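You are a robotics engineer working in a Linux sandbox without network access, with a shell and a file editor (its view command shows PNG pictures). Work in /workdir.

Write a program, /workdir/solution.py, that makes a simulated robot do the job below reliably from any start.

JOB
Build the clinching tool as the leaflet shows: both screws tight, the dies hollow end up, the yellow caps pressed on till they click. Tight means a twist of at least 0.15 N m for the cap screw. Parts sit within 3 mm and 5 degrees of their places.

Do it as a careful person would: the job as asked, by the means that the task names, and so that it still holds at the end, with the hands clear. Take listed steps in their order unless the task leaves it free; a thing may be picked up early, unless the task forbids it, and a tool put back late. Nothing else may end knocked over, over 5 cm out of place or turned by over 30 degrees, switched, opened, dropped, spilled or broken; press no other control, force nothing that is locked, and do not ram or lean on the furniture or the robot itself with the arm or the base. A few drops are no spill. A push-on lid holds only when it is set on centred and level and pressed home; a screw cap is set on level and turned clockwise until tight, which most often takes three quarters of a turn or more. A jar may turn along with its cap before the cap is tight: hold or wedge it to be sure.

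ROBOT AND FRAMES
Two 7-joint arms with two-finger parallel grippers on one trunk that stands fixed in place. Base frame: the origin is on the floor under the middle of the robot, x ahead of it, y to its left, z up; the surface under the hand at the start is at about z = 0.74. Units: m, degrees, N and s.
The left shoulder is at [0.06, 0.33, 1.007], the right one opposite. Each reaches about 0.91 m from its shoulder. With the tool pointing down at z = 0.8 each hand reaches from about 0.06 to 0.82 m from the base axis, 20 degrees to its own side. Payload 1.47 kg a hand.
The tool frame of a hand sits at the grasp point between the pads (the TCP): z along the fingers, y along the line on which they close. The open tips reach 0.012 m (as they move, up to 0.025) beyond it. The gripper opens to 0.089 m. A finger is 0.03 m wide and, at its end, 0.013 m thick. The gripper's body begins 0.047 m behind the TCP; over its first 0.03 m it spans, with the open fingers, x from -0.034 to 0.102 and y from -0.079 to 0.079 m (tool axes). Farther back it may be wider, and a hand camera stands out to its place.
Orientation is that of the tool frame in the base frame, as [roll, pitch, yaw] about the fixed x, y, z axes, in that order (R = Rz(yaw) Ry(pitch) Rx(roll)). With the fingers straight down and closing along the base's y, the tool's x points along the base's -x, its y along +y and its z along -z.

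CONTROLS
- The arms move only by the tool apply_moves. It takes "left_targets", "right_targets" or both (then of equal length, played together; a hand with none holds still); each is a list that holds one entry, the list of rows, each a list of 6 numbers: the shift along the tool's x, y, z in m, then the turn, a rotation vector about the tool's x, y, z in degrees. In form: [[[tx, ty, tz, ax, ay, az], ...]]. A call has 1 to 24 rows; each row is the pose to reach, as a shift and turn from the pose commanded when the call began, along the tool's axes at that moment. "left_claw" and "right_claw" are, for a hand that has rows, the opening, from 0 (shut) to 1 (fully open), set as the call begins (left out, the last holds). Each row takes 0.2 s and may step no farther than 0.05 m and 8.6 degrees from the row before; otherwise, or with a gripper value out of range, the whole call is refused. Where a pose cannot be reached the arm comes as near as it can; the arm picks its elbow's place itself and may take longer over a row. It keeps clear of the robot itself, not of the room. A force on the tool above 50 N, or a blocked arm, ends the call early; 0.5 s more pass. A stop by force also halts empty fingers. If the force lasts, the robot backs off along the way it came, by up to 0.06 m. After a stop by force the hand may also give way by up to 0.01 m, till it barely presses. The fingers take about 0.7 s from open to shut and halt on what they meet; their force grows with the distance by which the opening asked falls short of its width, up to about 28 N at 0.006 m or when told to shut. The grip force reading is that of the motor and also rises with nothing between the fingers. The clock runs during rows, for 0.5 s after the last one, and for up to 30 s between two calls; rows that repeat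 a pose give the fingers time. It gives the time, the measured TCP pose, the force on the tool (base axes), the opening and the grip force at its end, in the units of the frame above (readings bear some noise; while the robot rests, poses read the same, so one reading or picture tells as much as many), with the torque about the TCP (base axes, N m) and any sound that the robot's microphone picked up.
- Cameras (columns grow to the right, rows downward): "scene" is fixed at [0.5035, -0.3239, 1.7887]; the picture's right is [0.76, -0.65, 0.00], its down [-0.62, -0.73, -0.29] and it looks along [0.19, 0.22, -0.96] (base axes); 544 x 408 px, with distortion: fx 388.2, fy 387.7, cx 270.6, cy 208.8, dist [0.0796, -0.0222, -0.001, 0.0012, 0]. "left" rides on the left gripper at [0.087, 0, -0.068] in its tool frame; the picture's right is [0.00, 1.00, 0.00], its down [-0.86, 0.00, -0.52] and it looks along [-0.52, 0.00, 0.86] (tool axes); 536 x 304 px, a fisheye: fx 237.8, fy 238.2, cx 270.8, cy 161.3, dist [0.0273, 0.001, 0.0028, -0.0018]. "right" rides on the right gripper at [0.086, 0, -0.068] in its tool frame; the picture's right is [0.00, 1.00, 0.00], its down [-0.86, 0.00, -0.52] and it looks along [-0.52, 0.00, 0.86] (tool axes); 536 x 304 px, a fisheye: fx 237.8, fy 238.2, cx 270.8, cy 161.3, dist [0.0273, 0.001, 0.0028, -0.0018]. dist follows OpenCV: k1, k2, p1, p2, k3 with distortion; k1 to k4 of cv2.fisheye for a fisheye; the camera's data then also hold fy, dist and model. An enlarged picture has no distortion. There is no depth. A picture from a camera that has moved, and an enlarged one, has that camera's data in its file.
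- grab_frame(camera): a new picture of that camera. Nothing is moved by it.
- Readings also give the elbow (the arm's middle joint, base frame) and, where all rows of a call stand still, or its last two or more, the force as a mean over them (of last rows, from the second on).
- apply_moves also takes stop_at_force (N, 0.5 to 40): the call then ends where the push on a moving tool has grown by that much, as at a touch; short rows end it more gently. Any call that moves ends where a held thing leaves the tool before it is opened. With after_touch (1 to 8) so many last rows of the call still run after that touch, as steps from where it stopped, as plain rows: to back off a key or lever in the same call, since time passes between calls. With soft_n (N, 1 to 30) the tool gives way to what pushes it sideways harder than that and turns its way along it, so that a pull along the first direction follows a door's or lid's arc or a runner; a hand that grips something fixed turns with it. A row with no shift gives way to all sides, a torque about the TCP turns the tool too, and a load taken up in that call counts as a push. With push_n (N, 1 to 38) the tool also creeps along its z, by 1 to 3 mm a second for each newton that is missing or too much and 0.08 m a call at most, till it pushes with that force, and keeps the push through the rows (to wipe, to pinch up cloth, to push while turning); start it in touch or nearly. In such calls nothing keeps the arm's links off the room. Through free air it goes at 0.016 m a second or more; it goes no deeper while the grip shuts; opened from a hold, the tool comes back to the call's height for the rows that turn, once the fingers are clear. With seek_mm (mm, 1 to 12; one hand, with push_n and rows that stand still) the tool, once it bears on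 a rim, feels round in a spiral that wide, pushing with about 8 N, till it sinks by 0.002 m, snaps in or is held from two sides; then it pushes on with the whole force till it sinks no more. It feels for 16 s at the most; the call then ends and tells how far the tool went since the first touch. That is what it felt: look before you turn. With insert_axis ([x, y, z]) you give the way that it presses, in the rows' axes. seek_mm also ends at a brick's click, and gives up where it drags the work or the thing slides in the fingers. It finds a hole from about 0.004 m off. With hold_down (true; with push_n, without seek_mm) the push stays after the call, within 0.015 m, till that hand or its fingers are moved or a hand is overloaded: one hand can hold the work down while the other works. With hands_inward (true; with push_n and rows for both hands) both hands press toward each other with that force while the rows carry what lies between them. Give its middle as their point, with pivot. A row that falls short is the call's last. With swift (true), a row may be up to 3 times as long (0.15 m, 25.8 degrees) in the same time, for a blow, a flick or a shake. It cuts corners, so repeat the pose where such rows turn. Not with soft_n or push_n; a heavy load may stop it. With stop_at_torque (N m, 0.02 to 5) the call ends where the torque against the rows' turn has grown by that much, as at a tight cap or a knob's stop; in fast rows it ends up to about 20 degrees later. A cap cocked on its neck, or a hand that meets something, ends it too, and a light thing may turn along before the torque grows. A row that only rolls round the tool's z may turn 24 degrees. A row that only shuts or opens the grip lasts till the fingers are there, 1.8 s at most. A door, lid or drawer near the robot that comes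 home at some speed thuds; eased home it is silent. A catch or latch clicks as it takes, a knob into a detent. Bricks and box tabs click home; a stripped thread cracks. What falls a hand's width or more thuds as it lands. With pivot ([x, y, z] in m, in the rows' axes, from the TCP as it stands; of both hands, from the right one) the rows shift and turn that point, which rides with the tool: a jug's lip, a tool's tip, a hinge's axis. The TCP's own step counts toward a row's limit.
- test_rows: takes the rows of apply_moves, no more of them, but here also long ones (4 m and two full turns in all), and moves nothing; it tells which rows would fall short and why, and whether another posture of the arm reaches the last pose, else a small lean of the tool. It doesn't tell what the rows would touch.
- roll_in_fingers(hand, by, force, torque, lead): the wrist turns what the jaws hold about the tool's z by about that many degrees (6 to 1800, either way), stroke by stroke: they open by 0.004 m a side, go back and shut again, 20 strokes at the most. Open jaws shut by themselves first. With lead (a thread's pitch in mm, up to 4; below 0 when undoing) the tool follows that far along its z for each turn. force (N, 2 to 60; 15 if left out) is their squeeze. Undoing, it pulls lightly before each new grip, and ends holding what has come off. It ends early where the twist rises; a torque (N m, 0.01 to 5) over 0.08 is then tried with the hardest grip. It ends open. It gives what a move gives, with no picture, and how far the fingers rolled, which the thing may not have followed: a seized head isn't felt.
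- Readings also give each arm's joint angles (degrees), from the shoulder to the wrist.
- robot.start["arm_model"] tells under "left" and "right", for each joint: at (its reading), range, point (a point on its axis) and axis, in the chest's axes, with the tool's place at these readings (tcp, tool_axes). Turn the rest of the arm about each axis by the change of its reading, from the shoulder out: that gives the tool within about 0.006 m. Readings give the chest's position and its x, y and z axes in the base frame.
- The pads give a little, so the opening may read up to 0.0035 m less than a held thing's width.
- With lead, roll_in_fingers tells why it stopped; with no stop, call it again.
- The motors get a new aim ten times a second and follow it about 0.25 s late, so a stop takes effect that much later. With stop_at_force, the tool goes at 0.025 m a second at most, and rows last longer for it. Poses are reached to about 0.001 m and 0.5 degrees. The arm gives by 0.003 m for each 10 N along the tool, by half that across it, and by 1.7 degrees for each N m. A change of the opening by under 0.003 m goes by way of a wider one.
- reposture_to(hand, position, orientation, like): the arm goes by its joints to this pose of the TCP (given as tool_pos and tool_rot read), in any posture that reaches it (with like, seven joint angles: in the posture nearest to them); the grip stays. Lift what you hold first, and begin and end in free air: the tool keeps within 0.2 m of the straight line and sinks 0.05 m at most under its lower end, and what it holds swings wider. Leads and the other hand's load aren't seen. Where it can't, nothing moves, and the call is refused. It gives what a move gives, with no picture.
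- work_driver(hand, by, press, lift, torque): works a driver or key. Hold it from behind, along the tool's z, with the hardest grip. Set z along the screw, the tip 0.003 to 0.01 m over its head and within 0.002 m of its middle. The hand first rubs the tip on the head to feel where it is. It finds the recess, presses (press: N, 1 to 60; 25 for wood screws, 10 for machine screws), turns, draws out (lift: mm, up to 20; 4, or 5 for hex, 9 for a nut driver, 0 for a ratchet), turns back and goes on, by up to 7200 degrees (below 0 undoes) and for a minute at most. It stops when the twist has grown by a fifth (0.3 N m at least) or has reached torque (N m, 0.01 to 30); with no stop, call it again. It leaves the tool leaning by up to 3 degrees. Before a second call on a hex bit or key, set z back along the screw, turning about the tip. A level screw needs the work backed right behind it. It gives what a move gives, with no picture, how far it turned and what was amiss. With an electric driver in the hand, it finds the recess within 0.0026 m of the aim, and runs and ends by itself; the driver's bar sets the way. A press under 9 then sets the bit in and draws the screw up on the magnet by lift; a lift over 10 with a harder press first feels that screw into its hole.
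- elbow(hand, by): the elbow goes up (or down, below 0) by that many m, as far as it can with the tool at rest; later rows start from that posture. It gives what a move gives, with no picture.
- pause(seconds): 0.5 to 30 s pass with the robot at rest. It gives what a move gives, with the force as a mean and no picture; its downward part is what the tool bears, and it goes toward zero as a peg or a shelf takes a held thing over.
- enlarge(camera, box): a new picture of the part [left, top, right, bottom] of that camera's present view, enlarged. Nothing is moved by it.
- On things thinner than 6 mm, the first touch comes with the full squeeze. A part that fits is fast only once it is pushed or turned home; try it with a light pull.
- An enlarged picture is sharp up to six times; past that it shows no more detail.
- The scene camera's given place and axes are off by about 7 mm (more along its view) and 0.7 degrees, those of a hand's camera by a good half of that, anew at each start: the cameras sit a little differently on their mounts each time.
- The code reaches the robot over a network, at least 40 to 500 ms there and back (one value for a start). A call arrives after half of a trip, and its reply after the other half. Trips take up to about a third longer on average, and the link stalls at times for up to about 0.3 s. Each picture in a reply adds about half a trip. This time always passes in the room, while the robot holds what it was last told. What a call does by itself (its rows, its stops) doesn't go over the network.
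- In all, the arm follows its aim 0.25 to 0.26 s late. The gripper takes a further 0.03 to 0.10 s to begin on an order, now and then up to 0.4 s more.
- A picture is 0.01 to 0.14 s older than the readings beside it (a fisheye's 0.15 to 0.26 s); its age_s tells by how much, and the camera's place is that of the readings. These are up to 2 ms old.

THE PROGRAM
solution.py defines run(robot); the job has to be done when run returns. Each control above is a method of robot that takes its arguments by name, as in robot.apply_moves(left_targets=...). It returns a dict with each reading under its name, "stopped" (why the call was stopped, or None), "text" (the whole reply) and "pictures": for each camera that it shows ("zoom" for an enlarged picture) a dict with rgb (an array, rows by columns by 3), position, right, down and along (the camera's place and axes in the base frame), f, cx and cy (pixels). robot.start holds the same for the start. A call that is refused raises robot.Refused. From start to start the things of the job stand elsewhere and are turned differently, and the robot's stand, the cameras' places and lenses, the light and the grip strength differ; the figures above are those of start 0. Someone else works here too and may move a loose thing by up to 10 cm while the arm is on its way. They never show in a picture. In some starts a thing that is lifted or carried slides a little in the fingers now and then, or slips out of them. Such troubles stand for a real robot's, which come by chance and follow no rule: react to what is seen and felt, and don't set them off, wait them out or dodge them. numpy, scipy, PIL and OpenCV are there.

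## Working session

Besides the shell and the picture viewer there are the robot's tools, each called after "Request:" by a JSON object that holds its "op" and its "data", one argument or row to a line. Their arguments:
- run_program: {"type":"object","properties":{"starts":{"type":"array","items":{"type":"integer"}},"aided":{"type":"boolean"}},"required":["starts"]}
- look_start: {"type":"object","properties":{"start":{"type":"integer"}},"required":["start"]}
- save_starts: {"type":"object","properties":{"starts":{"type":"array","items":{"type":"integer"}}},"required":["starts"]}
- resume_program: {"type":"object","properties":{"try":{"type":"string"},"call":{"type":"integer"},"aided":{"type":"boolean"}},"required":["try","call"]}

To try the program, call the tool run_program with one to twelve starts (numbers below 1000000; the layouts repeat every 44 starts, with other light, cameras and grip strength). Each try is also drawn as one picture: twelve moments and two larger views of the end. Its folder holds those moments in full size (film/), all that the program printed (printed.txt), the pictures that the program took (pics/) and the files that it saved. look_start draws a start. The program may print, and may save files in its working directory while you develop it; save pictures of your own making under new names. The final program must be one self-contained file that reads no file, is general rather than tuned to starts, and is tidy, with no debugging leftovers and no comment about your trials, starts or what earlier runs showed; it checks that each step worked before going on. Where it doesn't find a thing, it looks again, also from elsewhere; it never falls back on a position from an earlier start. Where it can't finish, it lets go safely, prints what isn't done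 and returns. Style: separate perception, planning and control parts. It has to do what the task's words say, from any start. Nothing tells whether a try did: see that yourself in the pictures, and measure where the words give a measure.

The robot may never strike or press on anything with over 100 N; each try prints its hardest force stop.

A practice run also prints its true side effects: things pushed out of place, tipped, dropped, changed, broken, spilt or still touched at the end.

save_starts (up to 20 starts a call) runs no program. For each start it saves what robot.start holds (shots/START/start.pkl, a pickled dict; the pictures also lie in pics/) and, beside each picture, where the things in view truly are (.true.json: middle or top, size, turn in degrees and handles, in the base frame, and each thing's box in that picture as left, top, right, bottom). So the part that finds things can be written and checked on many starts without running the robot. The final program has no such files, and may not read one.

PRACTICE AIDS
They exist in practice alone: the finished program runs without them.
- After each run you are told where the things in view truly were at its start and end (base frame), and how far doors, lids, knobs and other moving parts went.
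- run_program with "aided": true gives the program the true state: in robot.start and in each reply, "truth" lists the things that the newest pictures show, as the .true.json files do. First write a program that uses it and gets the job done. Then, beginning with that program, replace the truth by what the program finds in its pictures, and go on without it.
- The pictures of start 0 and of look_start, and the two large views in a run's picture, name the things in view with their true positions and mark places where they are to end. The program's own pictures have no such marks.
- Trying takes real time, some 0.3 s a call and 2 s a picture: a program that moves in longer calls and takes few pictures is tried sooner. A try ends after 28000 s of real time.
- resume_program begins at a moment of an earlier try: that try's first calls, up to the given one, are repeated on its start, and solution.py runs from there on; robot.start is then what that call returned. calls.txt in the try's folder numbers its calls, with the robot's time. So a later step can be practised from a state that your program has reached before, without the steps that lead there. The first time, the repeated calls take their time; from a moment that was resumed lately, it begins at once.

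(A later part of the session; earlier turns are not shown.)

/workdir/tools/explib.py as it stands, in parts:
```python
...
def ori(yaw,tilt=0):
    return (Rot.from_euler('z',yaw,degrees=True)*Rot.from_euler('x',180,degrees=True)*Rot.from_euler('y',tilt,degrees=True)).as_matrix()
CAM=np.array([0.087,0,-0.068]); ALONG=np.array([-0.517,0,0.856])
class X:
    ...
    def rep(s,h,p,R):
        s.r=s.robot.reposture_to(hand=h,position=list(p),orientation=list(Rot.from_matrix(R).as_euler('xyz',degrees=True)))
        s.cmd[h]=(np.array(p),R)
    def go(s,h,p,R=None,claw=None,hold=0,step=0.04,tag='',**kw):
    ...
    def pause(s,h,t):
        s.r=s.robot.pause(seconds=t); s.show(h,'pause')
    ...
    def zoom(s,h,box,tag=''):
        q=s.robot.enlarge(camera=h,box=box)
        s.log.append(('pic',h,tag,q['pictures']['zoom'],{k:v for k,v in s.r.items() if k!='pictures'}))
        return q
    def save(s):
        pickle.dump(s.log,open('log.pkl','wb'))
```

View /workdir/tmp/a.png

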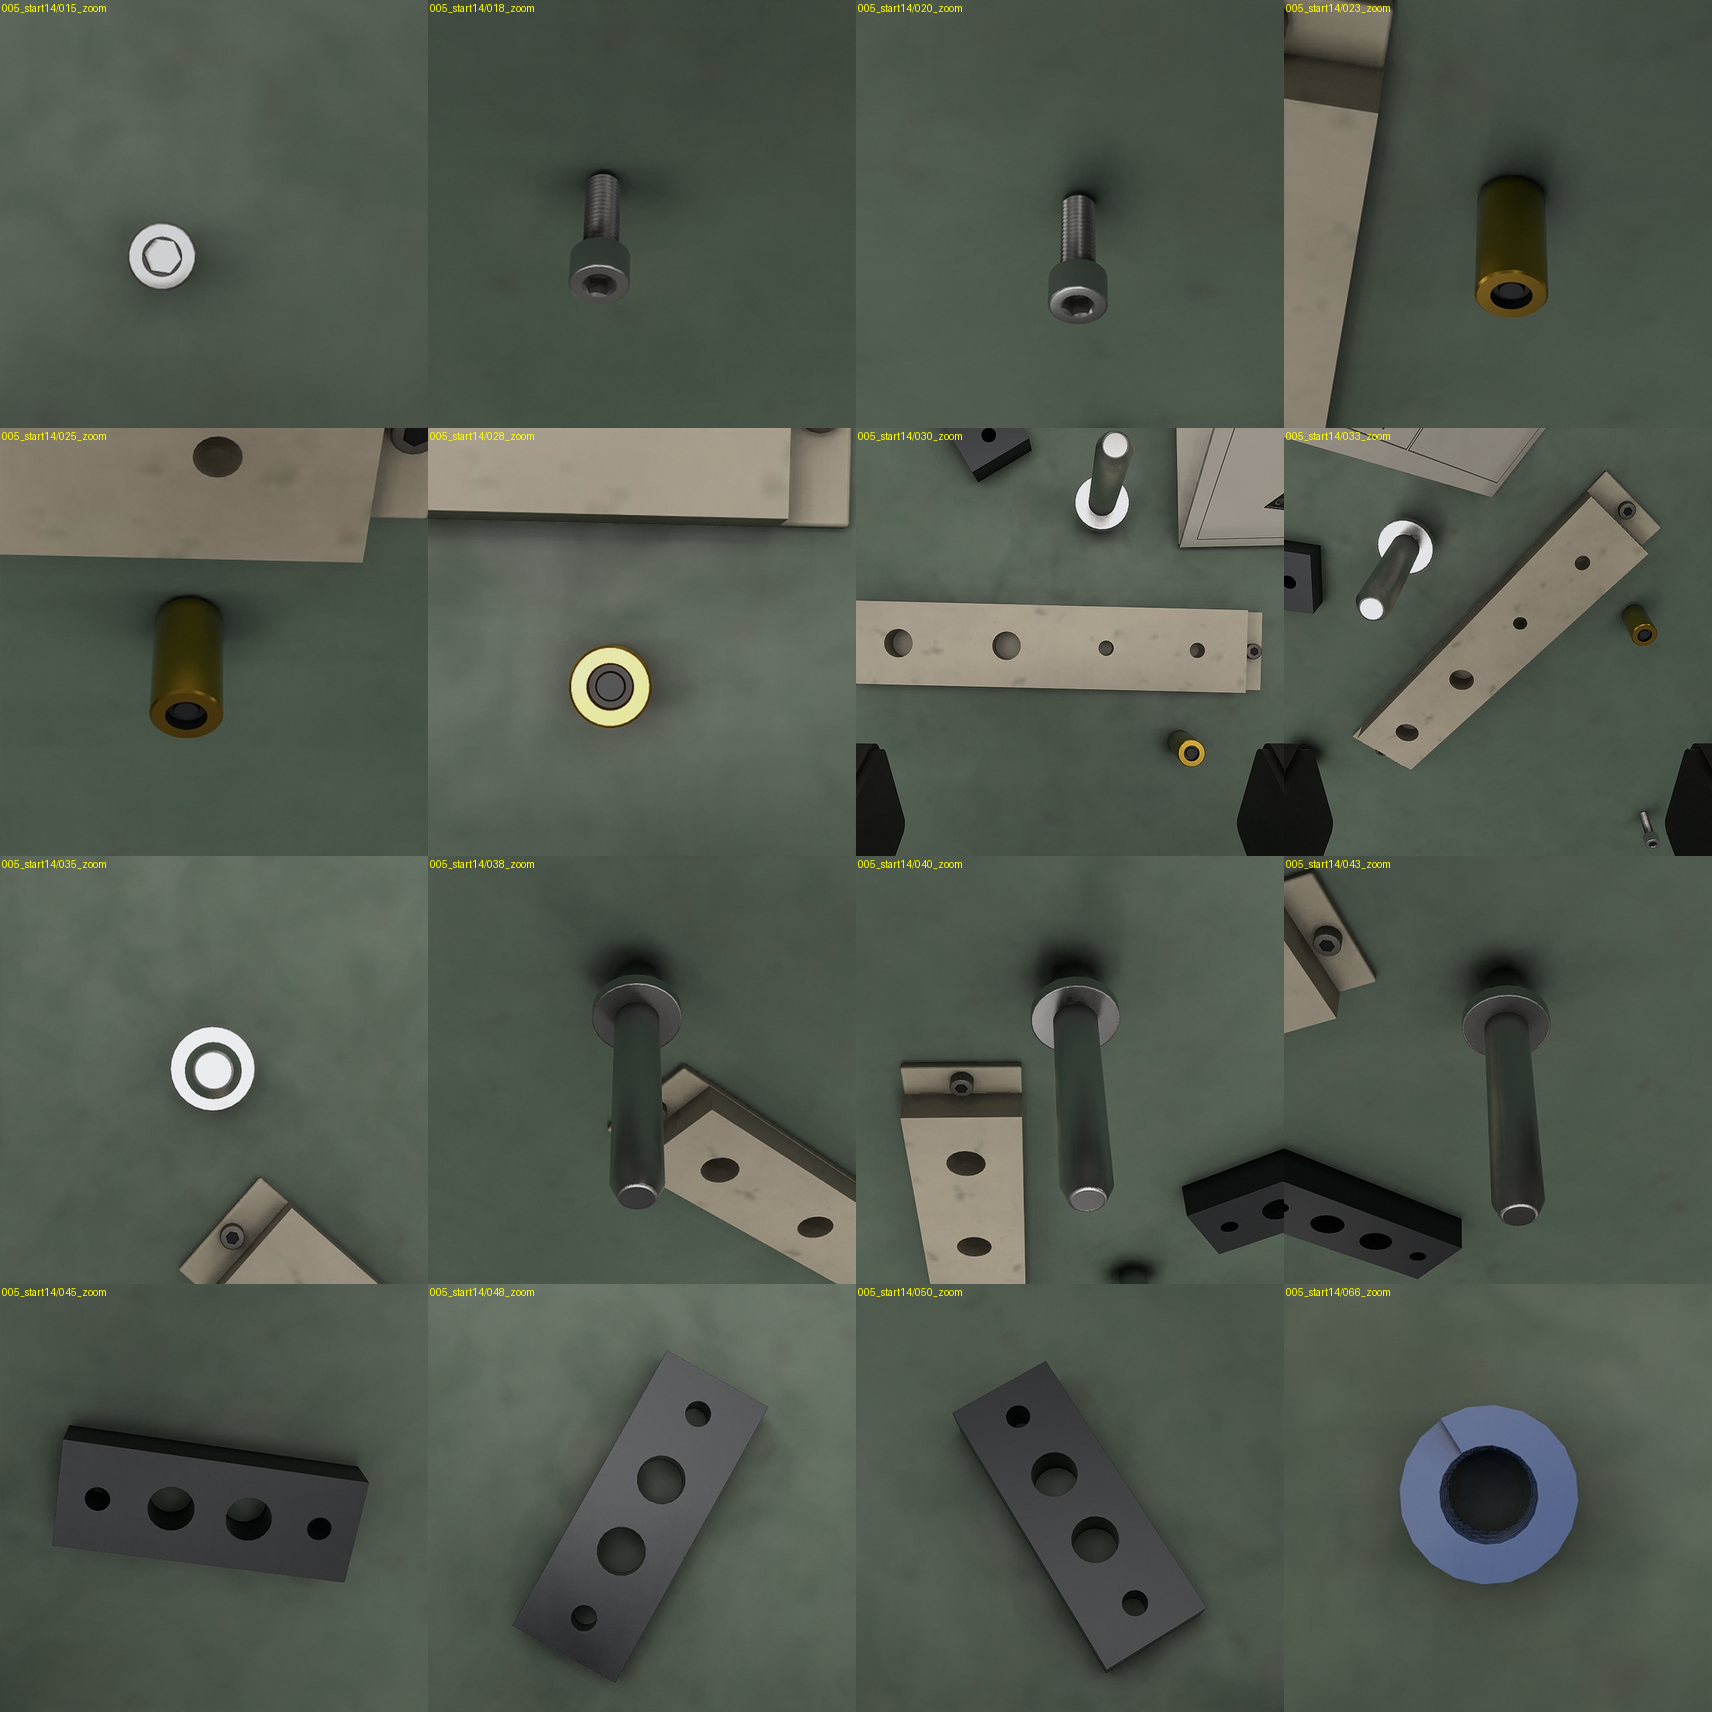

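View /workdir/tmp/b.png

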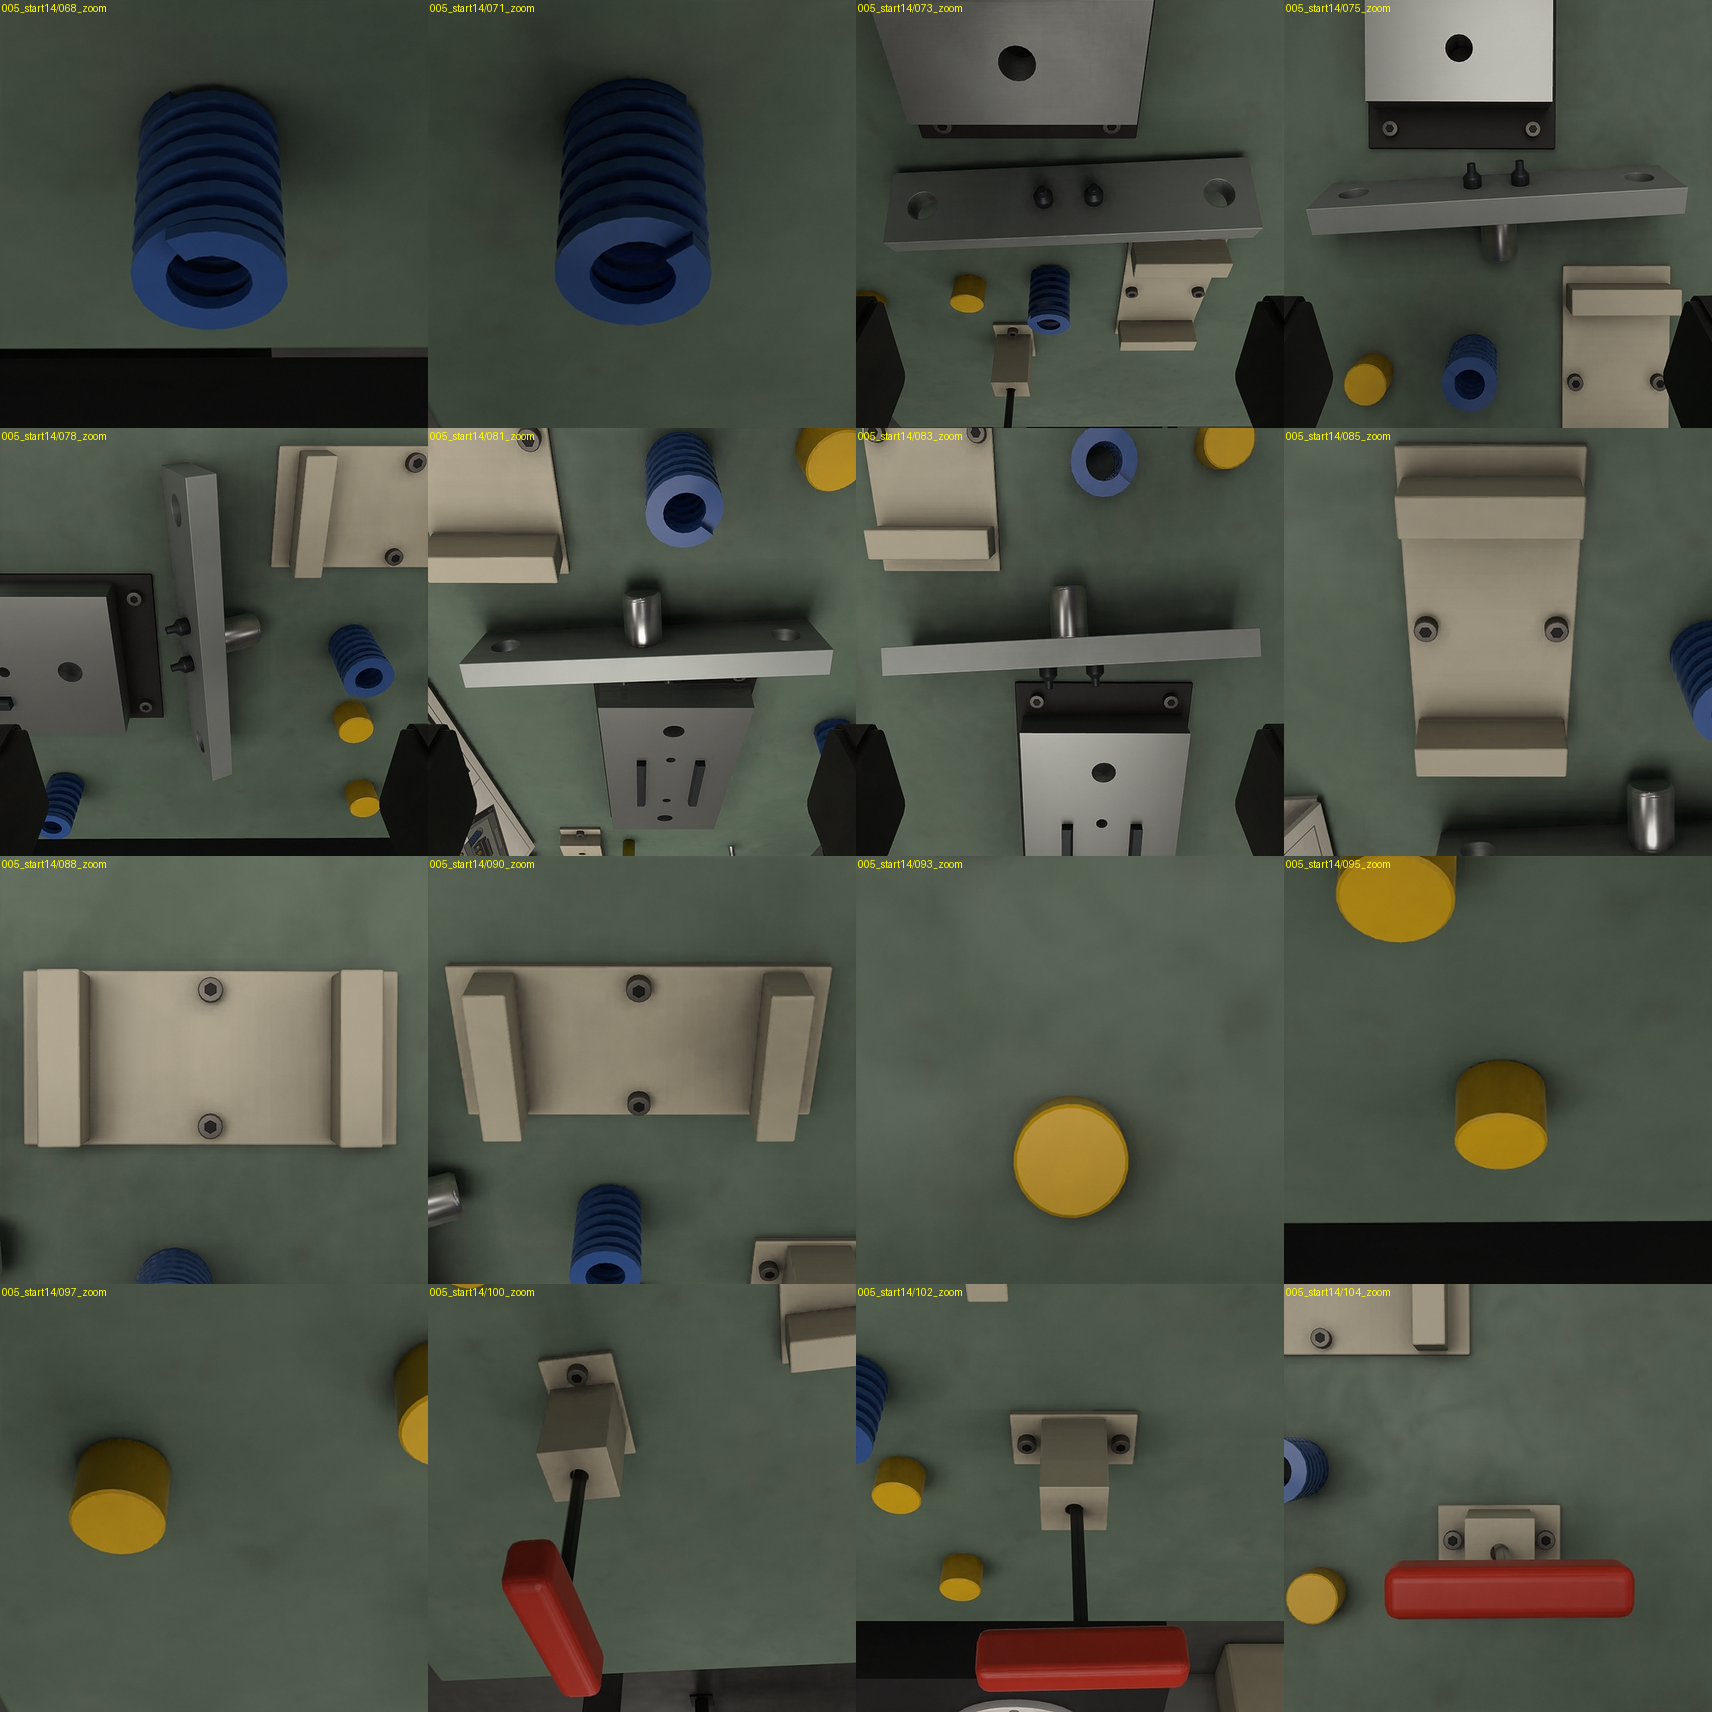

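View /workdir/tmp/c.png

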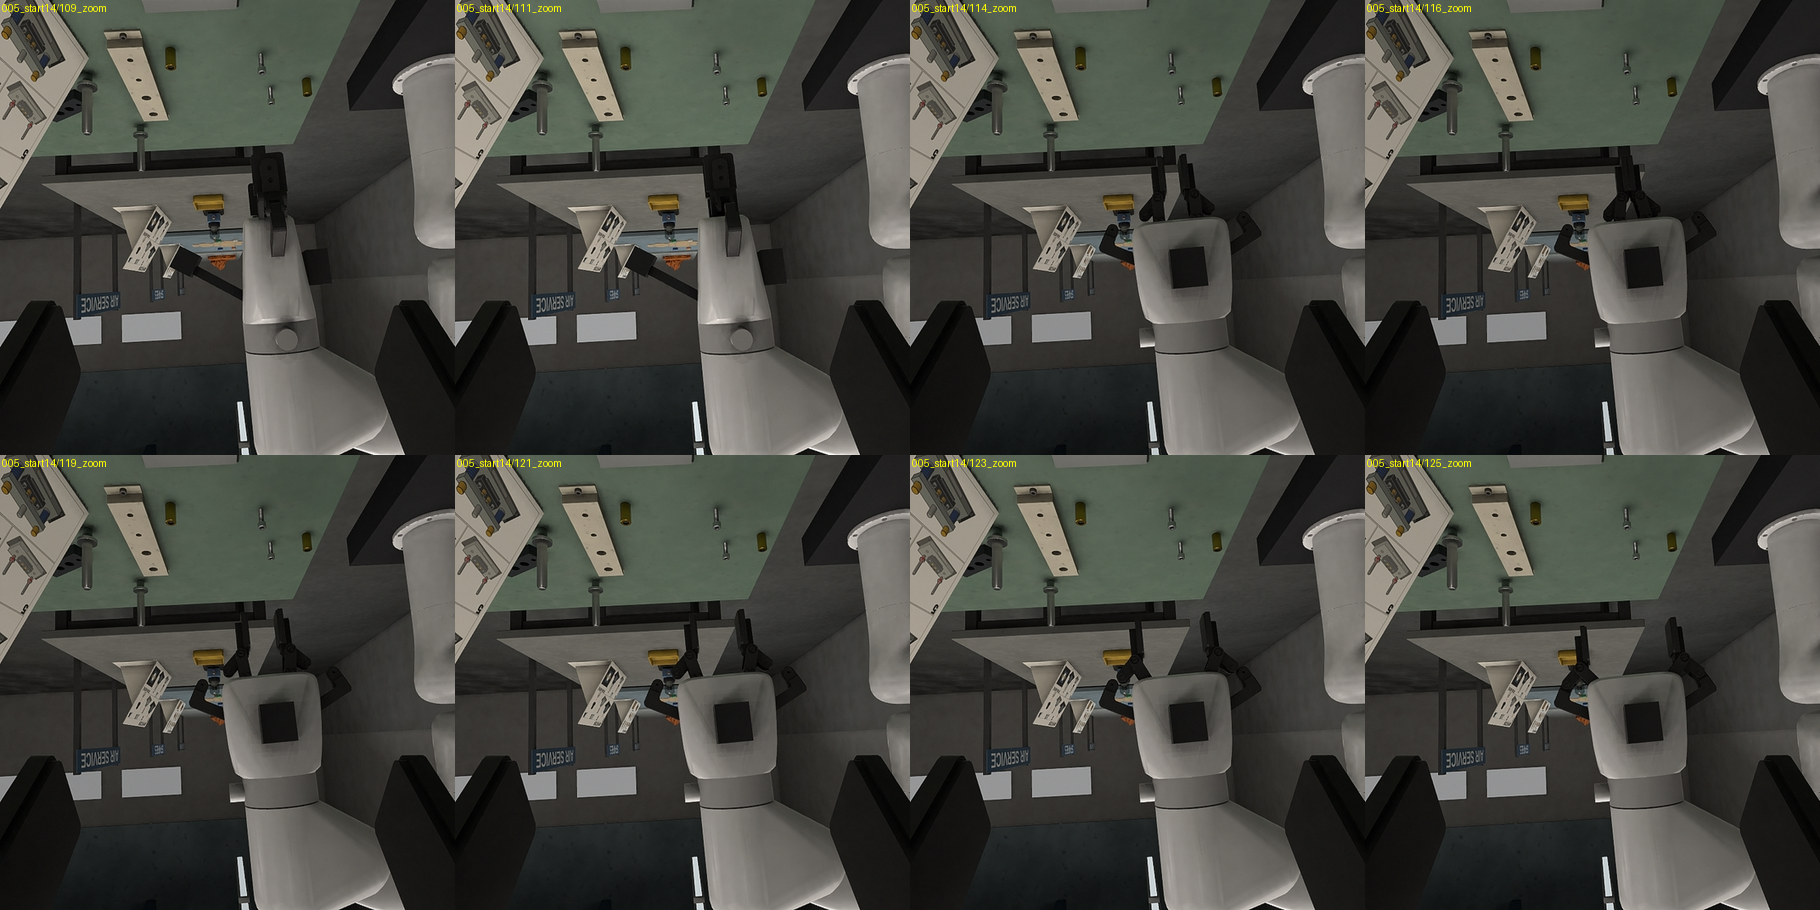

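```bash
cd /workdir; cat > tools/meas.py <<'EOF'
import numpy as np, pickle, cv2
from scipy.spatial.transform import Rotation as Rot
from scipy.optimize import least_squares
from scipy.ndimage import map_coordinates
def load(run):
    out=[]
    for e in pickle.load(open(f'/workdir/runs/{run}/log.pkl','rb')):
        if e[0]=='pic':
            _,h,tag,pic,r=e
            out.append(dict(h=h,tag=tag,img=pic['rgb'],R=np.stack([pic['right'],pic['down'],pic['along']],1),p=np.array(pic['position']),f=pic['f'],cx=pic['cx'],cy=pic['cy'],r=r))
    return out
def campose(v,m):
    U,_,Vt=np.linalg.svd(v['R']); R=U@Vt
    return v['p']+R@m[:3], R@Rot.from_rotvec(m[3:6]).as_matrix()
def proj(v,m,P):
    p,R=campose(v,m); Q=(P-p)@R
    f=v['f']*(1+(m[6] if len(m)>6 else 0))
    return np.stack([Q[:,0]/Q[:,2]*f+v['cx'],Q[:,1]/Q[:,2]*f+v['cy']],1)
def bp(v,m,u,w,z):
    p,R=campose(v,m); d=R@np.array([(u-v['cx'])/v['f'],(w-v['cy'])/v['f'],1]); return p+d*(z-p[2])/d[2]
EOF
cat > tmp/b1.py <<'EOF'
import sys; sys.path.insert(0,'/workdir/tools')
from meas import *
V=load('004_start14')
m0=np.zeros(6)
def holes(v):
    g=cv2.cvtColor(v['img'],cv2.COLOR_RGB2GRAY).astype(np.float32)
    bg=cv2.medianBlur(g.astype(np.uint8),61).astype(np.float32)
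    m=(g<0.72*bg).astype(np.uint8)
    cs,_=cv2.findContours(m,cv2.RETR_EXTERNAL,cv2.CHAIN_APPROX_NONE)
    out=[]
    for c in cs:
        if len(c)<20: continue
        e=cv2.fitEllipse(c); a=cv2.contourArea(c)
        if abs(a/(np.pi*e[1][0]*e[1][1]/4)-1)<0.04 and e[1][0]>0.6*e[1][1]: out.append((e[0],max(e[1])))
    return out
obs=[]
Y=[-0.082,-0.039,0.039,0.082]
for i,v in enumerate(V):
    for c,d in holes(v):
        P=bp(v,m0,*c,0.77)
        if abs(P[0]-0.469)<0.015:
            k=np.argmin(np.abs(np.array(Y)+0.007-P[1]))
            if abs(Y[k]+0.007-P[1])<0.015: obs.append((i,k,c,d))
print(len(obs))
def res(x):
    P=x[:12].reshape(4,3); M={'left':x[12:18],'right':x[18:24]}
    return np.concatenate([proj(V[i],M[V[i]['h']],P[k:k+1])[0]-c for i,k,c,d in obs])
x0=np.r_[np.array([[0.469,0.007+y,0.77] for y in Y]).ravel(),np.zeros(12)]
s=least_squares(res,x0,loss='soft_l1',f_scale=0.5,x_scale=1e-3)
np.set_printoptions(precision=4,suppress=True,linewidth=150)
print(s.x[:12].reshape(4,3),s.x[12:].reshape(2,6),np.std(s.fun))
r=s.fun.reshape(-1,2)
for i in range(len(V)): print(i,V[i]['h'],np.round(r[[j for j,o in enumerate(obs) if o[0]==i]].mean(0),2),np.round(r[[j for j,o in enumerate(obs) if o[0]==i]].std(0),2))
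v=V[0];M=s.x[12:18]; z=s.x[2]
for u,w in [(91,162),(392,162),(392,306),(189,197),(295,197),(189,206),(189,262),(189,272)]: print(bp(v,M,u/.9,w/.9,z))
for u,w in [(71,162),(412,162),(412,306)]: print(bp(v,M,u/.9,w/.9,0.744))
EOF
python3 tmp/b1.py
```

```text
Traceback (most recent call last):
  File "/workdir/tmp/b1.py", line 19, in <module>
    for c,d in holes(v):
               ~~~~~^^^
  File "/workdir/tmp/b1.py", line 14, in holes
    if abs(a/(np.pi*e[1][0]*e[1][1]/4)-1)<0.04 and e[1][0]>0.6*e[1][1]: out.append((e[0],max(e[1])))
           ~^^~~~~~~~~~~~~~~~~~~~~~~~~
ZeroDivisionError: float division by zero
```

```bash
cd /workdir; sed -i 's/if abs(a\/(np.pi/if e[1][0]>3 and abs(a\/(np.pi/' tmp/b1.py; python3 tmp/b1.py
```

```text
68
[[ 0.4711 -0.0851  0.7649]
 [ 0.4705 -0.0403  0.7653]
 [ 0.4695  0.041   0.7653]
 [ 0.469   0.0859  0.7651]] [[ 0.0019  0.0013 -0.007   0.0163 -0.004  -0.0128]
 [-0.      0.0005 -0.0002 -0.0082  0.0065 -0.0115]] 0.8502912699497344
0 left [nan nan] [nan nan]
1 left [-0.9   0.04] [0.12 0.04]
2 left [ 1.27 -0.03] [0.11 0.14]
3 left [ 2.23 -1.42] [0.12 0.6 ]
4 left [ 0.88 -0.28] [0.68 0.33]
5 left [-0.25  0.53] [0.4  0.12]
6 left [-1.58 -0.26] [0.48 0.4 ]
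7 left [-1.2   0.07] [0.26 0.1 ]
8 left [0.55 0.79] [0.34 0.09]
9 right [ 0.11 -0.53] [0.27 0.05]
10 right [-0.36 -0.08] [0.46 0.04]
11 right [0.62 0.33] [0.05 0.13]
12 right [0.71 1.51] [0.16 0.21]
13 right [0.45 0.69] [0.22 0.1 ]
14 right [-0.25 -0.22] [0.11 0.13]
15 right [-0.91 -0.37] [0.21 0.12]
16 right [-1.1  -0.09] [0.08 0.08]
17 right [ 0.13 -0.25] [0.07 0.06]
[0.5258 0.1182 0.7649]
[ 0.528  -0.1146  0.7649]
[ 0.4168 -0.1161  0.7649]
[0.4994 0.0419 0.7649]
[ 0.5003 -0.0402  0.7649]
[0.4925 0.0418 0.7649]
[0.4491 0.0414 0.7649]
[0.4413 0.0413 0.7649]
[0.5296 0.1429 0.744 ]
[ 0.5323 -0.1386  0.744 ]
[ 0.4136 -0.1401  0.744 ]/workdir/tmp/b1.py:33: RuntimeWarning: Mean of empty slice.
  for i in range(len(V)): print(i,V[i]['h'],np.round(r[[j for j,o in enumerate(obs) if o[0]==i]].mean(0),2),np.round(r[[j for j,o in enumerate(obs) if o[0]==i]].std(0),2))
numpy/_core/_methods.py:136: RuntimeWarning: invalid value encountered in divide
  ret = um.true_divide(
numpy/_core/_methods.py:222: RuntimeWarning: Degrees of freedom <= 0 for slice
  ret = _var(a, axis=axis, dtype=dtype, out=out, ddof=ddof,
numpy/_core/_methods.py:180: RuntimeWarning: invalid value encountered in divide
  arrmean = um.true_divide(arrmean, div, out=arrmean,
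numpy/_core/_methods.py:211: RuntimeWarning: invalid value encountered in divide
  ret = um.true_divide(
```

```bash
cd /workdir; cat >> tools/meas.py <<'EOF'

# ---- parametric shapes: lists of ('box',lo,hi) ('cyl',x,y,r,z0,z1) ('ring',x,y,z,r,facing)
def samples(shape,eye):
    P=[];T=[];F=[]
    for s in shape:
        if s[0]=='box':
            lo,hi=np.array(s[1]),np.array(s[2]); t=np.linspace(0.06,0.94,s[3] if len(s)>3 else 14)
            for a in range(3):
                b,c=(a+1)%3,(a+2)%3
                for u in (lo,hi):
                    for w in (lo,hi):
                        p=np.zeros((len(t),3)); p[:,a]=lo[a]+t*(hi[a]-lo[a]); p[:,b]=u[b]; p[:,c]=w[c]
                        P.append(p); T.append(np.tile(np.eye(3)[a],(len(t),1))); F.append(np.ones(len(t),bool))
        else:
            a=np.linspace(0,2*np.pi,32,endpoint=False); c,sn=np.cos(a),np.sin(a)
            if s[0]=='ring':
                _,x,y,z,r,fc=s; rings=[(z,(eye[2]-z)*fc>0)]
            else:
                _,x,y,r,z0,z1=s; rings=[(z0,True),(z1,True)]
            for z,ok in rings:
                P.append(np.stack([x+r*c,y+r*sn,z+0*c],1)); T.append(np.stack([-sn,c,0*c],1)); F.append(np.full(32,ok))
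            if s[0]=='cyl':
                d=np.hypot(eye[0]-x,eye[1]-y); a0=np.arctan2(eye[1]-y,eye[0]-x); da=np.arccos(min(1,r/d)); t=np.linspace(0.1,0.9,12)
                for sg in(-1,1):
                    P.append(np.stack([x+r*np.cos(a0+sg*da)+0*t,y+r*np.sin(a0+sg*da)+0*t,z0+t*(z1-z0)],1)); T.append(np.tile([0,0,1.],(12,1))); F.append(np.full(12,d>1.5*r))
    return np.concatenate(P),np.concatenate(T),np.concatenate(F)
def hidden(shape,P,eye,e=0.0002):
    D=eye-P; H=np.zeros(len(P),bool)
    with np.errstate(all='ignore'):
        for s in shape:
            if s[0]=='box':
                a=(np.array(s[1])+e-P)/D; b=(np.array(s[2])-e-P)/D
                t0=np.minimum(a,b).max(1); t1=np.maximum(a,b).min(1)
            elif s[0]=='cyl':
                _,x,y,r,z0,z1=s; Q=P[:,:2]-[x,y]; A=(D[:,:2]**2).sum(1); B=(Q*D[:,:2]).sum(1); C=(Q**2).sum(1)-(r-e)**2
                q=np.sqrt(B*B-A*C); a=(z0+e-P[:,2])/D[:,2]; b=(z1-e-P[:,2])/D[:,2]
                t0=np.maximum((-B-q)/A,np.minimum(a,b)); t1=np.minimum((-B+q)/A,np.maximum(a,b))
            else: continue
            H|=(t1>np.maximum(t0,0))
    return H
def match(v,uv,n,rad):
    if 'lin' not in v: v['lin']=cv2.GaussianBlur(v['img'].astype(np.float32),(0,0),0.8)
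    s=np.arange(-rad-1,rad+1.01,0.5); t=np.stack([-n[:,1],n[:,0]],1); prof=0
    for k in(-1.5,0,1.5):
        X=(uv+k*t)[:,None]+s[None,:,None]*n[:,None]
        prof=prof+cv2.remap(v['lin'],X[...,0].astype(np.float32),X[...,1].astype(np.float32),cv2.INTER_LINEAR,borderMode=cv2.BORDER_REPLICATE)/3
    g=np.linalg.norm(prof[:,2:]-prof[:,:-2],axis=2); s=s[1:-1]
    pk=(g[:,1:-1]>=g[:,:-2])&(g[:,1:-1]>g[:,2:])
    sc=np.where(pk,np.sqrt(g[:,1:-1])*np.exp(-0.5*(s[1:-1]/(0.8*rad))**2),0)
    j=sc.argmax(1)+1; i=np.arange(len(uv)); a,b,c=g[i,j-1],g[i,j],g[i,j+1]
    off=s[j]+0.25*(a-c)/np.minimum(a-2*b+c,-1e-6)
    return off,(sc.max(1)>0)&(b>2.5)
def fit(V,x0,shape_fn,pose_fn,mount_fn,rads=(8,5,3,2,2),prior=None,extra=None):
    x=np.array(x0,float)
    for rad in rads:
        obs=[]
        for i,v in enumerate(V):
            m=mount_fn(x,i); t,R=pose_fn(x,i); eye=(campose(v,m)[0]-t)@R; sh=shape_fn(x)
            P,T,F=samples(sh,eye); W=P@R.T+t
            uv=proj(v,m,W); d=proj(v,m,W+1e-4*T@R.T)-uv; L=np.linalg.norm(d,axis=1); d/=L[:,None]+1e-12
            ok=F&~hidden(sh,P,eye)&(uv>4).all(1)&(uv<531).all(1)&(L>0.25*np.median(L))
            n=np.stack([-d[:,1],d[:,0]],1); idx=np.nonzero(ok)[0]
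            off,good=match(v,uv[idx],n[idx],rad); idx=idx[good]
            obs.append((idx,n[idx],uv[idx]+off[good,None]*n[idx],eye,uv[ok]))
        def res(x):
            sh=shape_fn(x); out=[]
            for i,(v,(idx,n,e,eye,_)) in enumerate(zip(V,obs)):
                t,R=pose_fn(x,i); P=samples(sh,eye)[0][idx]
                out.append(((proj(v,mount_fn(x,i),P@R.T+t)-e)*n).sum(1))
            out.append((x-x0)/(0.01 if prior is None else prior))
            return np.concatenate(out)
        s=least_squares(res,x,loss='cauchy',f_scale=max(0.3,rad/6),x_scale=1e-3,max_nfev=12); x=s.x
    r=s.fun[:-len(x)]
    return x,np.median(np.abs(r))*1.48,obs
def draw(V,obs,name,cols=3,sc=1):
    ims=[]
    for v,o in zip(V,obs):
        im=cv2.resize(v['img'][...,::-1].copy(),None,fx=sc,fy=sc)
        for u in o[4]: cv2.circle(im,tuple(np.round((u+0.5)*sc-0.5).astype(int)),1,(0,0,255),-1)
        ims.append(im)
    while len(ims)%cols: ims.append(ims[0]*0)
    cv2.imwrite(name,np.vstack([np.hstack(ims[i:i+cols]) for i in range(0,len(ims),cols)]))
np.set_printoptions(precision=4,suppress=True,linewidth=170)
EOF
cat > tmp/b2.py <<'EOF'
import sys; sys.path.insert(0,'/workdir/tools')
from meas import *
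V=load('004_start14')
def shape(x):
    L,W,H,fl,fw,fh,a,ra,b,rb,rl,ri,ro,rh=x[:14]
    return [('box',(-L,-W,fh),(L,W,H),24),('box',(-fl,-fw,0),(fl,fw,fh),24),('box',(-rl,ri,H),(rl,ro,H+rh),8),('box',(-rl,-ro,H),(rl,-ri,H+rh),8)]+[('ring',s*q,0,H,r,1) for s in(-1,1) for q,r in((a,ra),(b,rb))]
M={'left':np.array([ 0.0019,0.0013,-0.007,0.0163,-0.004,-0.0128]),'right':np.array([0,0.0005,-0.0002,-0.0082,0.0065,-0.0115])}
x0=np.r_[0.116,0.0556,0.025,0.14,0.059,0.004,0.085,0.008,0.0405,0.004,0.04,0.0215,0.0285,0.005, 0.47,0.0004,0.74,np.pi/2+0.012,M['left'],M['right'],0,0]
pose=lambda x,i:(x[14:17],Rot.from_euler('z',x[17]).as_matrix())
mount=lambda x,i:np.r_[x[18:24],x[30]] if V[i]['h']=='left' else np.r_[x[24:30],x[31]]
x,s,obs=fit(V,x0,shape,pose,mount,rads=(8,6,4))
print(x[:14]*1000,x[14:18],x[18:24],x[24:30],x[30:],s)
# per-view free poses
xs=x.copy()
y0=np.r_[x[:14],np.concatenate([mount(x,i)[:6] for i in range(len(V))])]
pr=np.r_[np.full(14,0.01),np.tile([0.001]*3+[0.003]*3,len(V))]
y,s,obs=fit(V,y0,shape,lambda y,i:pose(xs,i),lambda y,i:np.r_[y[14+6*i:20+6*i],mount(xs,i)[6]],rads=(4,2),prior=pr)
print(y[:14]*1000,s); print((y-y0)[14:].reshape(-1,6)*1000)
draw(V[1:7],obs[1:7],'tmp/a.png')
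EOF
time python3 tmp/b2.py
```

```text
[117.9411  56.3514  24.561  143.7048  61.733    1.3323  86.1507   8.212   41.038    3.9788  41.1626  20.7785  29.2297   3.8196] [0.4709 0.0002 0.7409 1.5734] [-0.0001 -0.0014 -0.0057  0.0076  0.004  -0.0029] [ 0.     -0.0011  0.0058 -0.0116  0.0066 -0.0013] [-0.0154 -0.0334] 0.7545418681819962
[118.3592  56.5746  23.6986 144.0745  62.083    0.7659  86.4306   8.2395  41.1634   4.008   41.1286  20.9909  29.1563   5.6056] 0.1717839427830698
[[ -0.4742  -0.0432  -0.735   -0.6608   1.6021   0.1661]
 [ -0.4872  -0.8746  -0.0103  -3.6607   1.1806  -0.0382]
 [ -0.001   -0.5557   0.2729  -1.711    1.135    0.2799]
 [ -0.2135  -0.2318  -0.2694   1.1594   2.8182   1.334 ]
 [  0.218   -0.65     0.0474  -0.5198  -0.2635  -0.7352]
 [ -0.8701  -0.2324   0.1148  -0.0678   2.8274   0.8559]
 [ -1.6584   0.5644  -0.2694   4.1727   4.8044   2.7193]
 [  0.0729  -2.6132  -0.4039  -9.2524  -1.8541   0.3582]
 [ -0.5368  -2.5374  -0.4491 -10.376    2.522    0.1167]
 [ -0.038    0.9947   0.6383   4.5284   0.6114  -0.4948]
 [ -0.1907   0.2533   0.4051   0.7497   0.3804  -0.4073]
 [  0.9956   1.2312   0.4721   2.1332   0.0894  -1.0723]
 [  1.3458   3.5652   0.3798   6.9001  -1.5007  -1.3621]
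 [  0.6771   1.9435  -1.0774   6.2418   0.0502   1.9279]
 [ -0.5229   2.1261  -0.559   10.1828   1.5185   0.3419]
 [ -1.3588   2.8613  -0.2496  12.883    1.7759  -1.5301]
 [ -1.4124  -0.2701   0.6216  -1.7344   1.3675  -1.178 ]
 [  0.4381  -1.1999   0.6171  -5.4057  -0.0287  -1.0882]]
real	2m5.286s
user	2m10.466s
sys	0m2.940s
```

```bash
cd /workdir; cat > tmp/b3.py <<'EOF'
import sys; sys.path.insert(0,'/workdir/tools')
from meas import *
from explib import pose
import json,glob
for v in load('004_start14'):
    p,R=pose(v['r'],v['h']); print(v['h'],(v['p']-p)@R*1000, Rot.from_matrix(R.T@v['R']).as_euler('xyz',degrees=True), v['f'],v['cx'],v['cy'])
S=set()
for f in glob.glob('shots/*/pics/*.true.json'):
    for t in json.load(open(f))['things']: S.add((t['name'],tuple(t['size'])))
print(S)
for s in range(20):
    c=json.load(open(f'shots/{s}/pics/000_left.json')); print(c['f'],c['cx'],c['cy'],cv2.imread(f'shots/{s}/pics/000_left.png').shape,end='; ')
EOF
python3 tmp/b3.py
cp tools/explib.py solution.py; cat >> solution.py <<'EOF'
def run(robot):
    x=X(robot); t0=time.time()
    x.rep('left',[0.4,0.35,1.0],ori(0)); x.rep('right',[0.3,-0.5,1.05],ori(-20))
    h='left'
    B=np.array([0.47,0.0,0.765])
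    R=ori(0,30); p=B-0.2*R@ALONG-R@CAM
    box=[150,41,390,281]
    x.go(h,p,R,hold=2); x.zoom(h,box,'now'); x.pause(h,1.5); x.zoom(h,box,'later')
    for d in [(0,0.03,0),(0,-0.03,0),(0.03,0,0),(-0.03,0,0),(0,0,0.03),(0,0,-0.02)]:
        x.go(h,p+d,R); x.go(h,p,R,hold=2); x.zoom(h,box,'now'); x.pause(h,1.5); x.zoom(h,box,'later')
    for RR in (ori(15,30),ori(-15,30),ori(0,40),ori(0,20)):
        x.go(h,p,RR); x.go(h,p,R,hold=8); x.zoom(h,box,'later')
    for b in ([170,61,370,261],[130,21,410,301],[110,61,310,261],[230,61,430,261],[200,0,400,200]): x.zoom(h,b,'zoomtest')
    x.save(); print('real',time.time()-t0)
EOF
```

```text
left [ 88.0434   0.0338 -67.2942] [-31.2436  -0.0738  90.0003] 446.5 269.9 268.7
left [ 87.6708   0.235  -67.0478] [-31.2207  -0.0616  90.0097] 446.5 269.9 268.7
left [ 87.4424  -0.8286 -67.7844] [-31.2204  -0.0361  89.98  ] 446.5 269.9 268.7
left [ 86.2699  -1.462  -67.8908] [-31.2202   0.0185  89.8524] 446.5 269.9 268.7
left [ 87.6617  -0.9979 -67.8039] [-31.2845   0.0278  89.9333] 446.5 269.9 268.7
left [ 87.9   0.3 -68. ] [-31.1514  -0.063   89.9836] 446.5 269.9 268.7
left [ 87.4733   0.9243 -67.8428] [-31.1975  -0.0612  89.9912] 446.5 269.9 268.7
left [ 87.2022   1.1953 -67.3677] [-31.1843  -0.0966  90.071 ] 446.5 269.9 268.7
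left [ 87.8052  -0.1796 -67.0874] [-31.2441  -0.0453  90.0062] 446.5 269.9 268.7
right [ 85.9068  -0.2207 -68.1483] [-31.1664  -0.0777  89.9804] 446.5 269.9 268.7
right [ 86.1415  -0.1193 -68.3581] [-31.1606  -0.0797  90.0394] 446.5 269.9 268.7
right [ 86.49    -0.4202 -67.926 ] [-31.0817  -0.0613  90.0508] 446.5 269.9 268.7
right [ 86.8223  -0.3886 -67.901 ] [-31.0385  -0.0557  90.0111] 446.5 269.9 268.7
right [ 86.2203  -0.6306 -67.7522] [-31.1048  -0.1124  89.9086] 446.5 269.9 268.7
right [ 85.9002   0.0501 -67.8   ] [-31.2134  -0.0402  89.9112] 446.5 269.9 268.7
right [ 85.7946   0.1325 -68.0632] [-31.1858  -0.017   89.9395] 446.5 269.9 268.7
right [ 86.443    0.1755 -68.0585] [-31.2744  -0.0088  89.98  ] 446.5 269.9 268.7
right [ 86.0778  -0.4988 -68.2452] [-31.1187  -0.1154  90.0259] 446.5 269.9 268.7
{('leaflet', (0.42, 0.193, 0.265)), ('die block', (0.108, 0.04, 0.018)), ('cap screw', (0.013, 0.013, 0.032)), ('punch plate', (0.208, 0.044, 0.06)), ('clinch die', (0.016, 0.016, 0.03)), ('t-handle hex key', (0.084, 0.018, 0.134)), ('die spring', (0.031, 0.031, 0.044)), ('guide pillar', (0.032, 0.032, 0.104)), ('stop cap', (0.026, 0.026, 0.02))}
237.8 270.8 161.3 (304, 536, 3); 237.8 270.8 161.3 (304, 536, 3); 237.8 270.8 161.3 (304, 536, 3); 237.8 270.8 161.3 (304, 536, 3); 237.8 270.8 161.3 (304, 536, 3); 237.8 270.8 161.3 (304, 536, 3); 237.8 270.8 161.3 (304, 536, 3); 237.8 270.8 161.3 (304, 536, 3); 237.8 270.8 161.3 (304, 536, 3); 237.8 270.8 161.3 (304, 536, 3); 237.8 270.8 161.3 (304, 536, 3); 237.8 270.8 161.3 (304, 536, 3); 237.8 270.8 161.3 (304, 536, 3); 237.8 270.8 161.3 (304, 536, 3); 237.8 270.8 161.3 (304, 536, 3); 237.8 270.8 161.3 (304, 536, 3); 237.8 270.8 161.3 (304, 536, 3); 237.8 270.8 161.3 (304, 536, 3); 237.8 270.8 161.3 (304, 536, 3); 237.8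 270.8 161.3 (304, 536, 3); 
```

Request:
{"op": "run_program", "data": {
  "starts": [14],
  "aided": true
}}

```text
start 14: the program ran to its end; ended at 64 s after 53 calls; force stops 0; side effects: none; picture: runs/006_start14/film.png
truly, at the start (base frame, m): die block middle [0.73, 0.37, 0.749], turned -148.0 degrees; clinch die middle [0.284, 0.328, 0.755], turned 116.0 degrees; guide pillar middle [0.615, 0.488, 0.792], turned -86.0 degrees; die spring middle [0.477, -0.276, 0.762], turned 143.0 degrees; clinch die middle [0.511, 0.225, 0.755], turned 163.0 degrees; guide pillar middle [0.655, 0.28, 0.792], turned -4.0 degrees; die spring middle [0.332, -0.05, 0.762], turned 32.0 degrees; punch plate middle [0.493, -0.179, 0.76], turned 3.0 degrees; cap screw middle [0.372, 0.247, 0.756], turned -7.0 degrees; stop cap middle [0.412, -0.286, 0.75], turned -140.0 degrees; cap screw middle [0.346, 0.351, 0.756], turned -178.0 degrees; stop cap middle [0.323, -0.309, 0.75], turned -98.0 degrees; t-handle hex key middle [0.44, -0.382, 0.811], turned -90.0 degrees; leaflet middle [0.74, 0.024, 0.873], turned -87.0 degrees
truly, at the end (base frame, m): die block middle [0.73, 0.37, 0.749], turned -148.0 degrees; clinch die middle [0.284, 0.328, 0.755], turned 116.0 degrees; guide pillar middle [0.615, 0.488, 0.792], turned -86.0 degrees; die spring middle [0.477, -0.276, 0.762], turned 143.0 degrees; clinch die middle [0.511, 0.225, 0.755], turned 163.0 degrees; guide pillar middle [0.655, 0.28, 0.792], turned -4.0 degrees; die spring middle [0.332, -0.05, 0.762], turned 32.0 degrees; punch plate middle [0.493, -0.179, 0.76], turned 3.0 degrees; cap screw middle [0.372, 0.247, 0.756], turned -7.0 degrees; stop cap middle [0.412, -0.286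, 0.75], turned -140.0 degrees; cap screw middle [0.346, 0.351, 0.756], turned -178.0 degrees; stop cap middle [0.323, -0.309, 0.75], turned -98.0 degrees; t-handle hex key middle [0.44, -0.382, 0.811], turned -90.0 degrees; leaflet middle [0.74, 0.024, 0.873], turned -87.0 degrees
889 0.1  {"left joints allow a turn about the tool's z of": [260.0, -170.0]}
pause l t 39.4 pos [ 0.4333 -0.0009  0.8629] err [ 0.7 -0.9  0.3] [0.09 0.   0.05] F [-0.4, -0.2, -0.5] [0.0, 0.0, 0.0] gap 0.0889 0.0  
go  1 l t 40.8 pos [ 0.4331 -0.0013  0.8417] err [ 0.5 -1.3 -0.9] [0.  0.1 0. ] F [0.3, -0.3, -1.2] [-0.05, -0.02, 0.01] gap 0.0889 0.0  {"left joints allow a turn about the tool's z of": [260.0, -170.0]}
go  1 l t 42.1 pos [ 0.4335 -0.0012  0.8622] err [ 0.9 -1.2 -0.4] [0. 0. 0.] F [0.2, 0.9, 0.5] [-0.02, 0.03, -0.01] gap 0.0889 0.0  {"left joints allow a turn about the tool's z of": [260.0, -170.0]}
pause l t 44.8 pos [ 0.4335 -0.0012  0.8622] err [ 0.9 -1.2 -0.4] [0.09 0.   0.05] F [0.2, 0.9, -0.1] [0.0, -0.01, 0.0] gap 0.0889 0.1  
go  2 l t 46.4 pos [ 4.336e-01 -2.000e-04  8.621e-01] err [ 1.  -0.2 -0.5] [-0.08 -0.02  0.15] F [0.0, -0.6, -0.5] [0.0, -0.02, -0.02] gap 0.0889 0.0  {"left joints allow a turn about the tool's z of": [270.0, -100.0]}
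go  2 l t 49.2 pos [4.332e-01 5.000e-04 8.629e-01] err [0.6 0.5 0.3] [-0.09  0.1  -0.05] F [0.0, 0.6, 0.7] [-0.02, 0.05, -0.03] gap 0.0889 0.1  {"left joints allow a turn about the tool's z of": [260.0, -170.0]}
go  2 l t 50.7 pos [ 4.321e-01 -4.000e-04  8.619e-01] err [-0.5 -0.4 -0.7] [-0.08 -0.29 -0.  ] F [0.2, -0.3, 0.2] [0.01, -0.05, 0.02] gap 0.0889 0.1  {"left joints allow a turn about the tool's z of": [240.0, -190.0]}
go  2 l t 53.5 pos [ 4.332e-01 -4.000e-04  8.628e-01] err [ 0.6 -0.4  0.2] [-0.09 -0.2   0.05] F [-0.2, 0.7, -0.3] [-0.01, 0.02, 0.03] gap 0.0889 0.1  {"left joints allow a turn about the tool's z of": [260.0, -170.0]}
go  2 l t 55.0 pos [ 4.329e-01 -5.000e-04  8.627e-01] err [ 0.3 -0.5  0.1] [-0.15 -0.   -0.03] F [-0.6, 0.2, 0.4] [0.01, 0.03, -0.01] gap 0.0889 0.1  {"left joints allow a turn about the tool's z of": [280.0, 0.0]}
go  2 l t 57.8 pos [ 4.330e-01 -3.000e-04  8.629e-01] err [ 0.4 -0.3  0.3] [ 0.09 -0.1  -0.05] F [-0.5, -0.3, 0.6] [0.01, 0.01, -0.02] gap 0.0889 0.0  {"left joints allow a turn about the tool's z of": [260.0, -170.0]}
go  2 l t 59.3 pos [4.325e-01 2.000e-04 8.622e-01] err [-0.1  0.2 -0.4] [ 0.  -0.3  0. ] F [0.0, -0.3, 0.2] [-0.01, 0.01, 0.03] gap 0.0889 0.1  {"left joints allow a turn about the tool's z of": [230.0, -170.0]}
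go  2 l t 62.1 pos [4.327e-01 1.000e-04 8.630e-01] err [0.1 0.1 0.4] [0.  0.3 0. ] F [-0.1, -0.1, 0.2] [0.03, -0.04, 0.02] gap 0.0889 0.1  {"left joints allow a turn about the tool's z of": [260.0, -170.0]}
real 63.41601276397705
```

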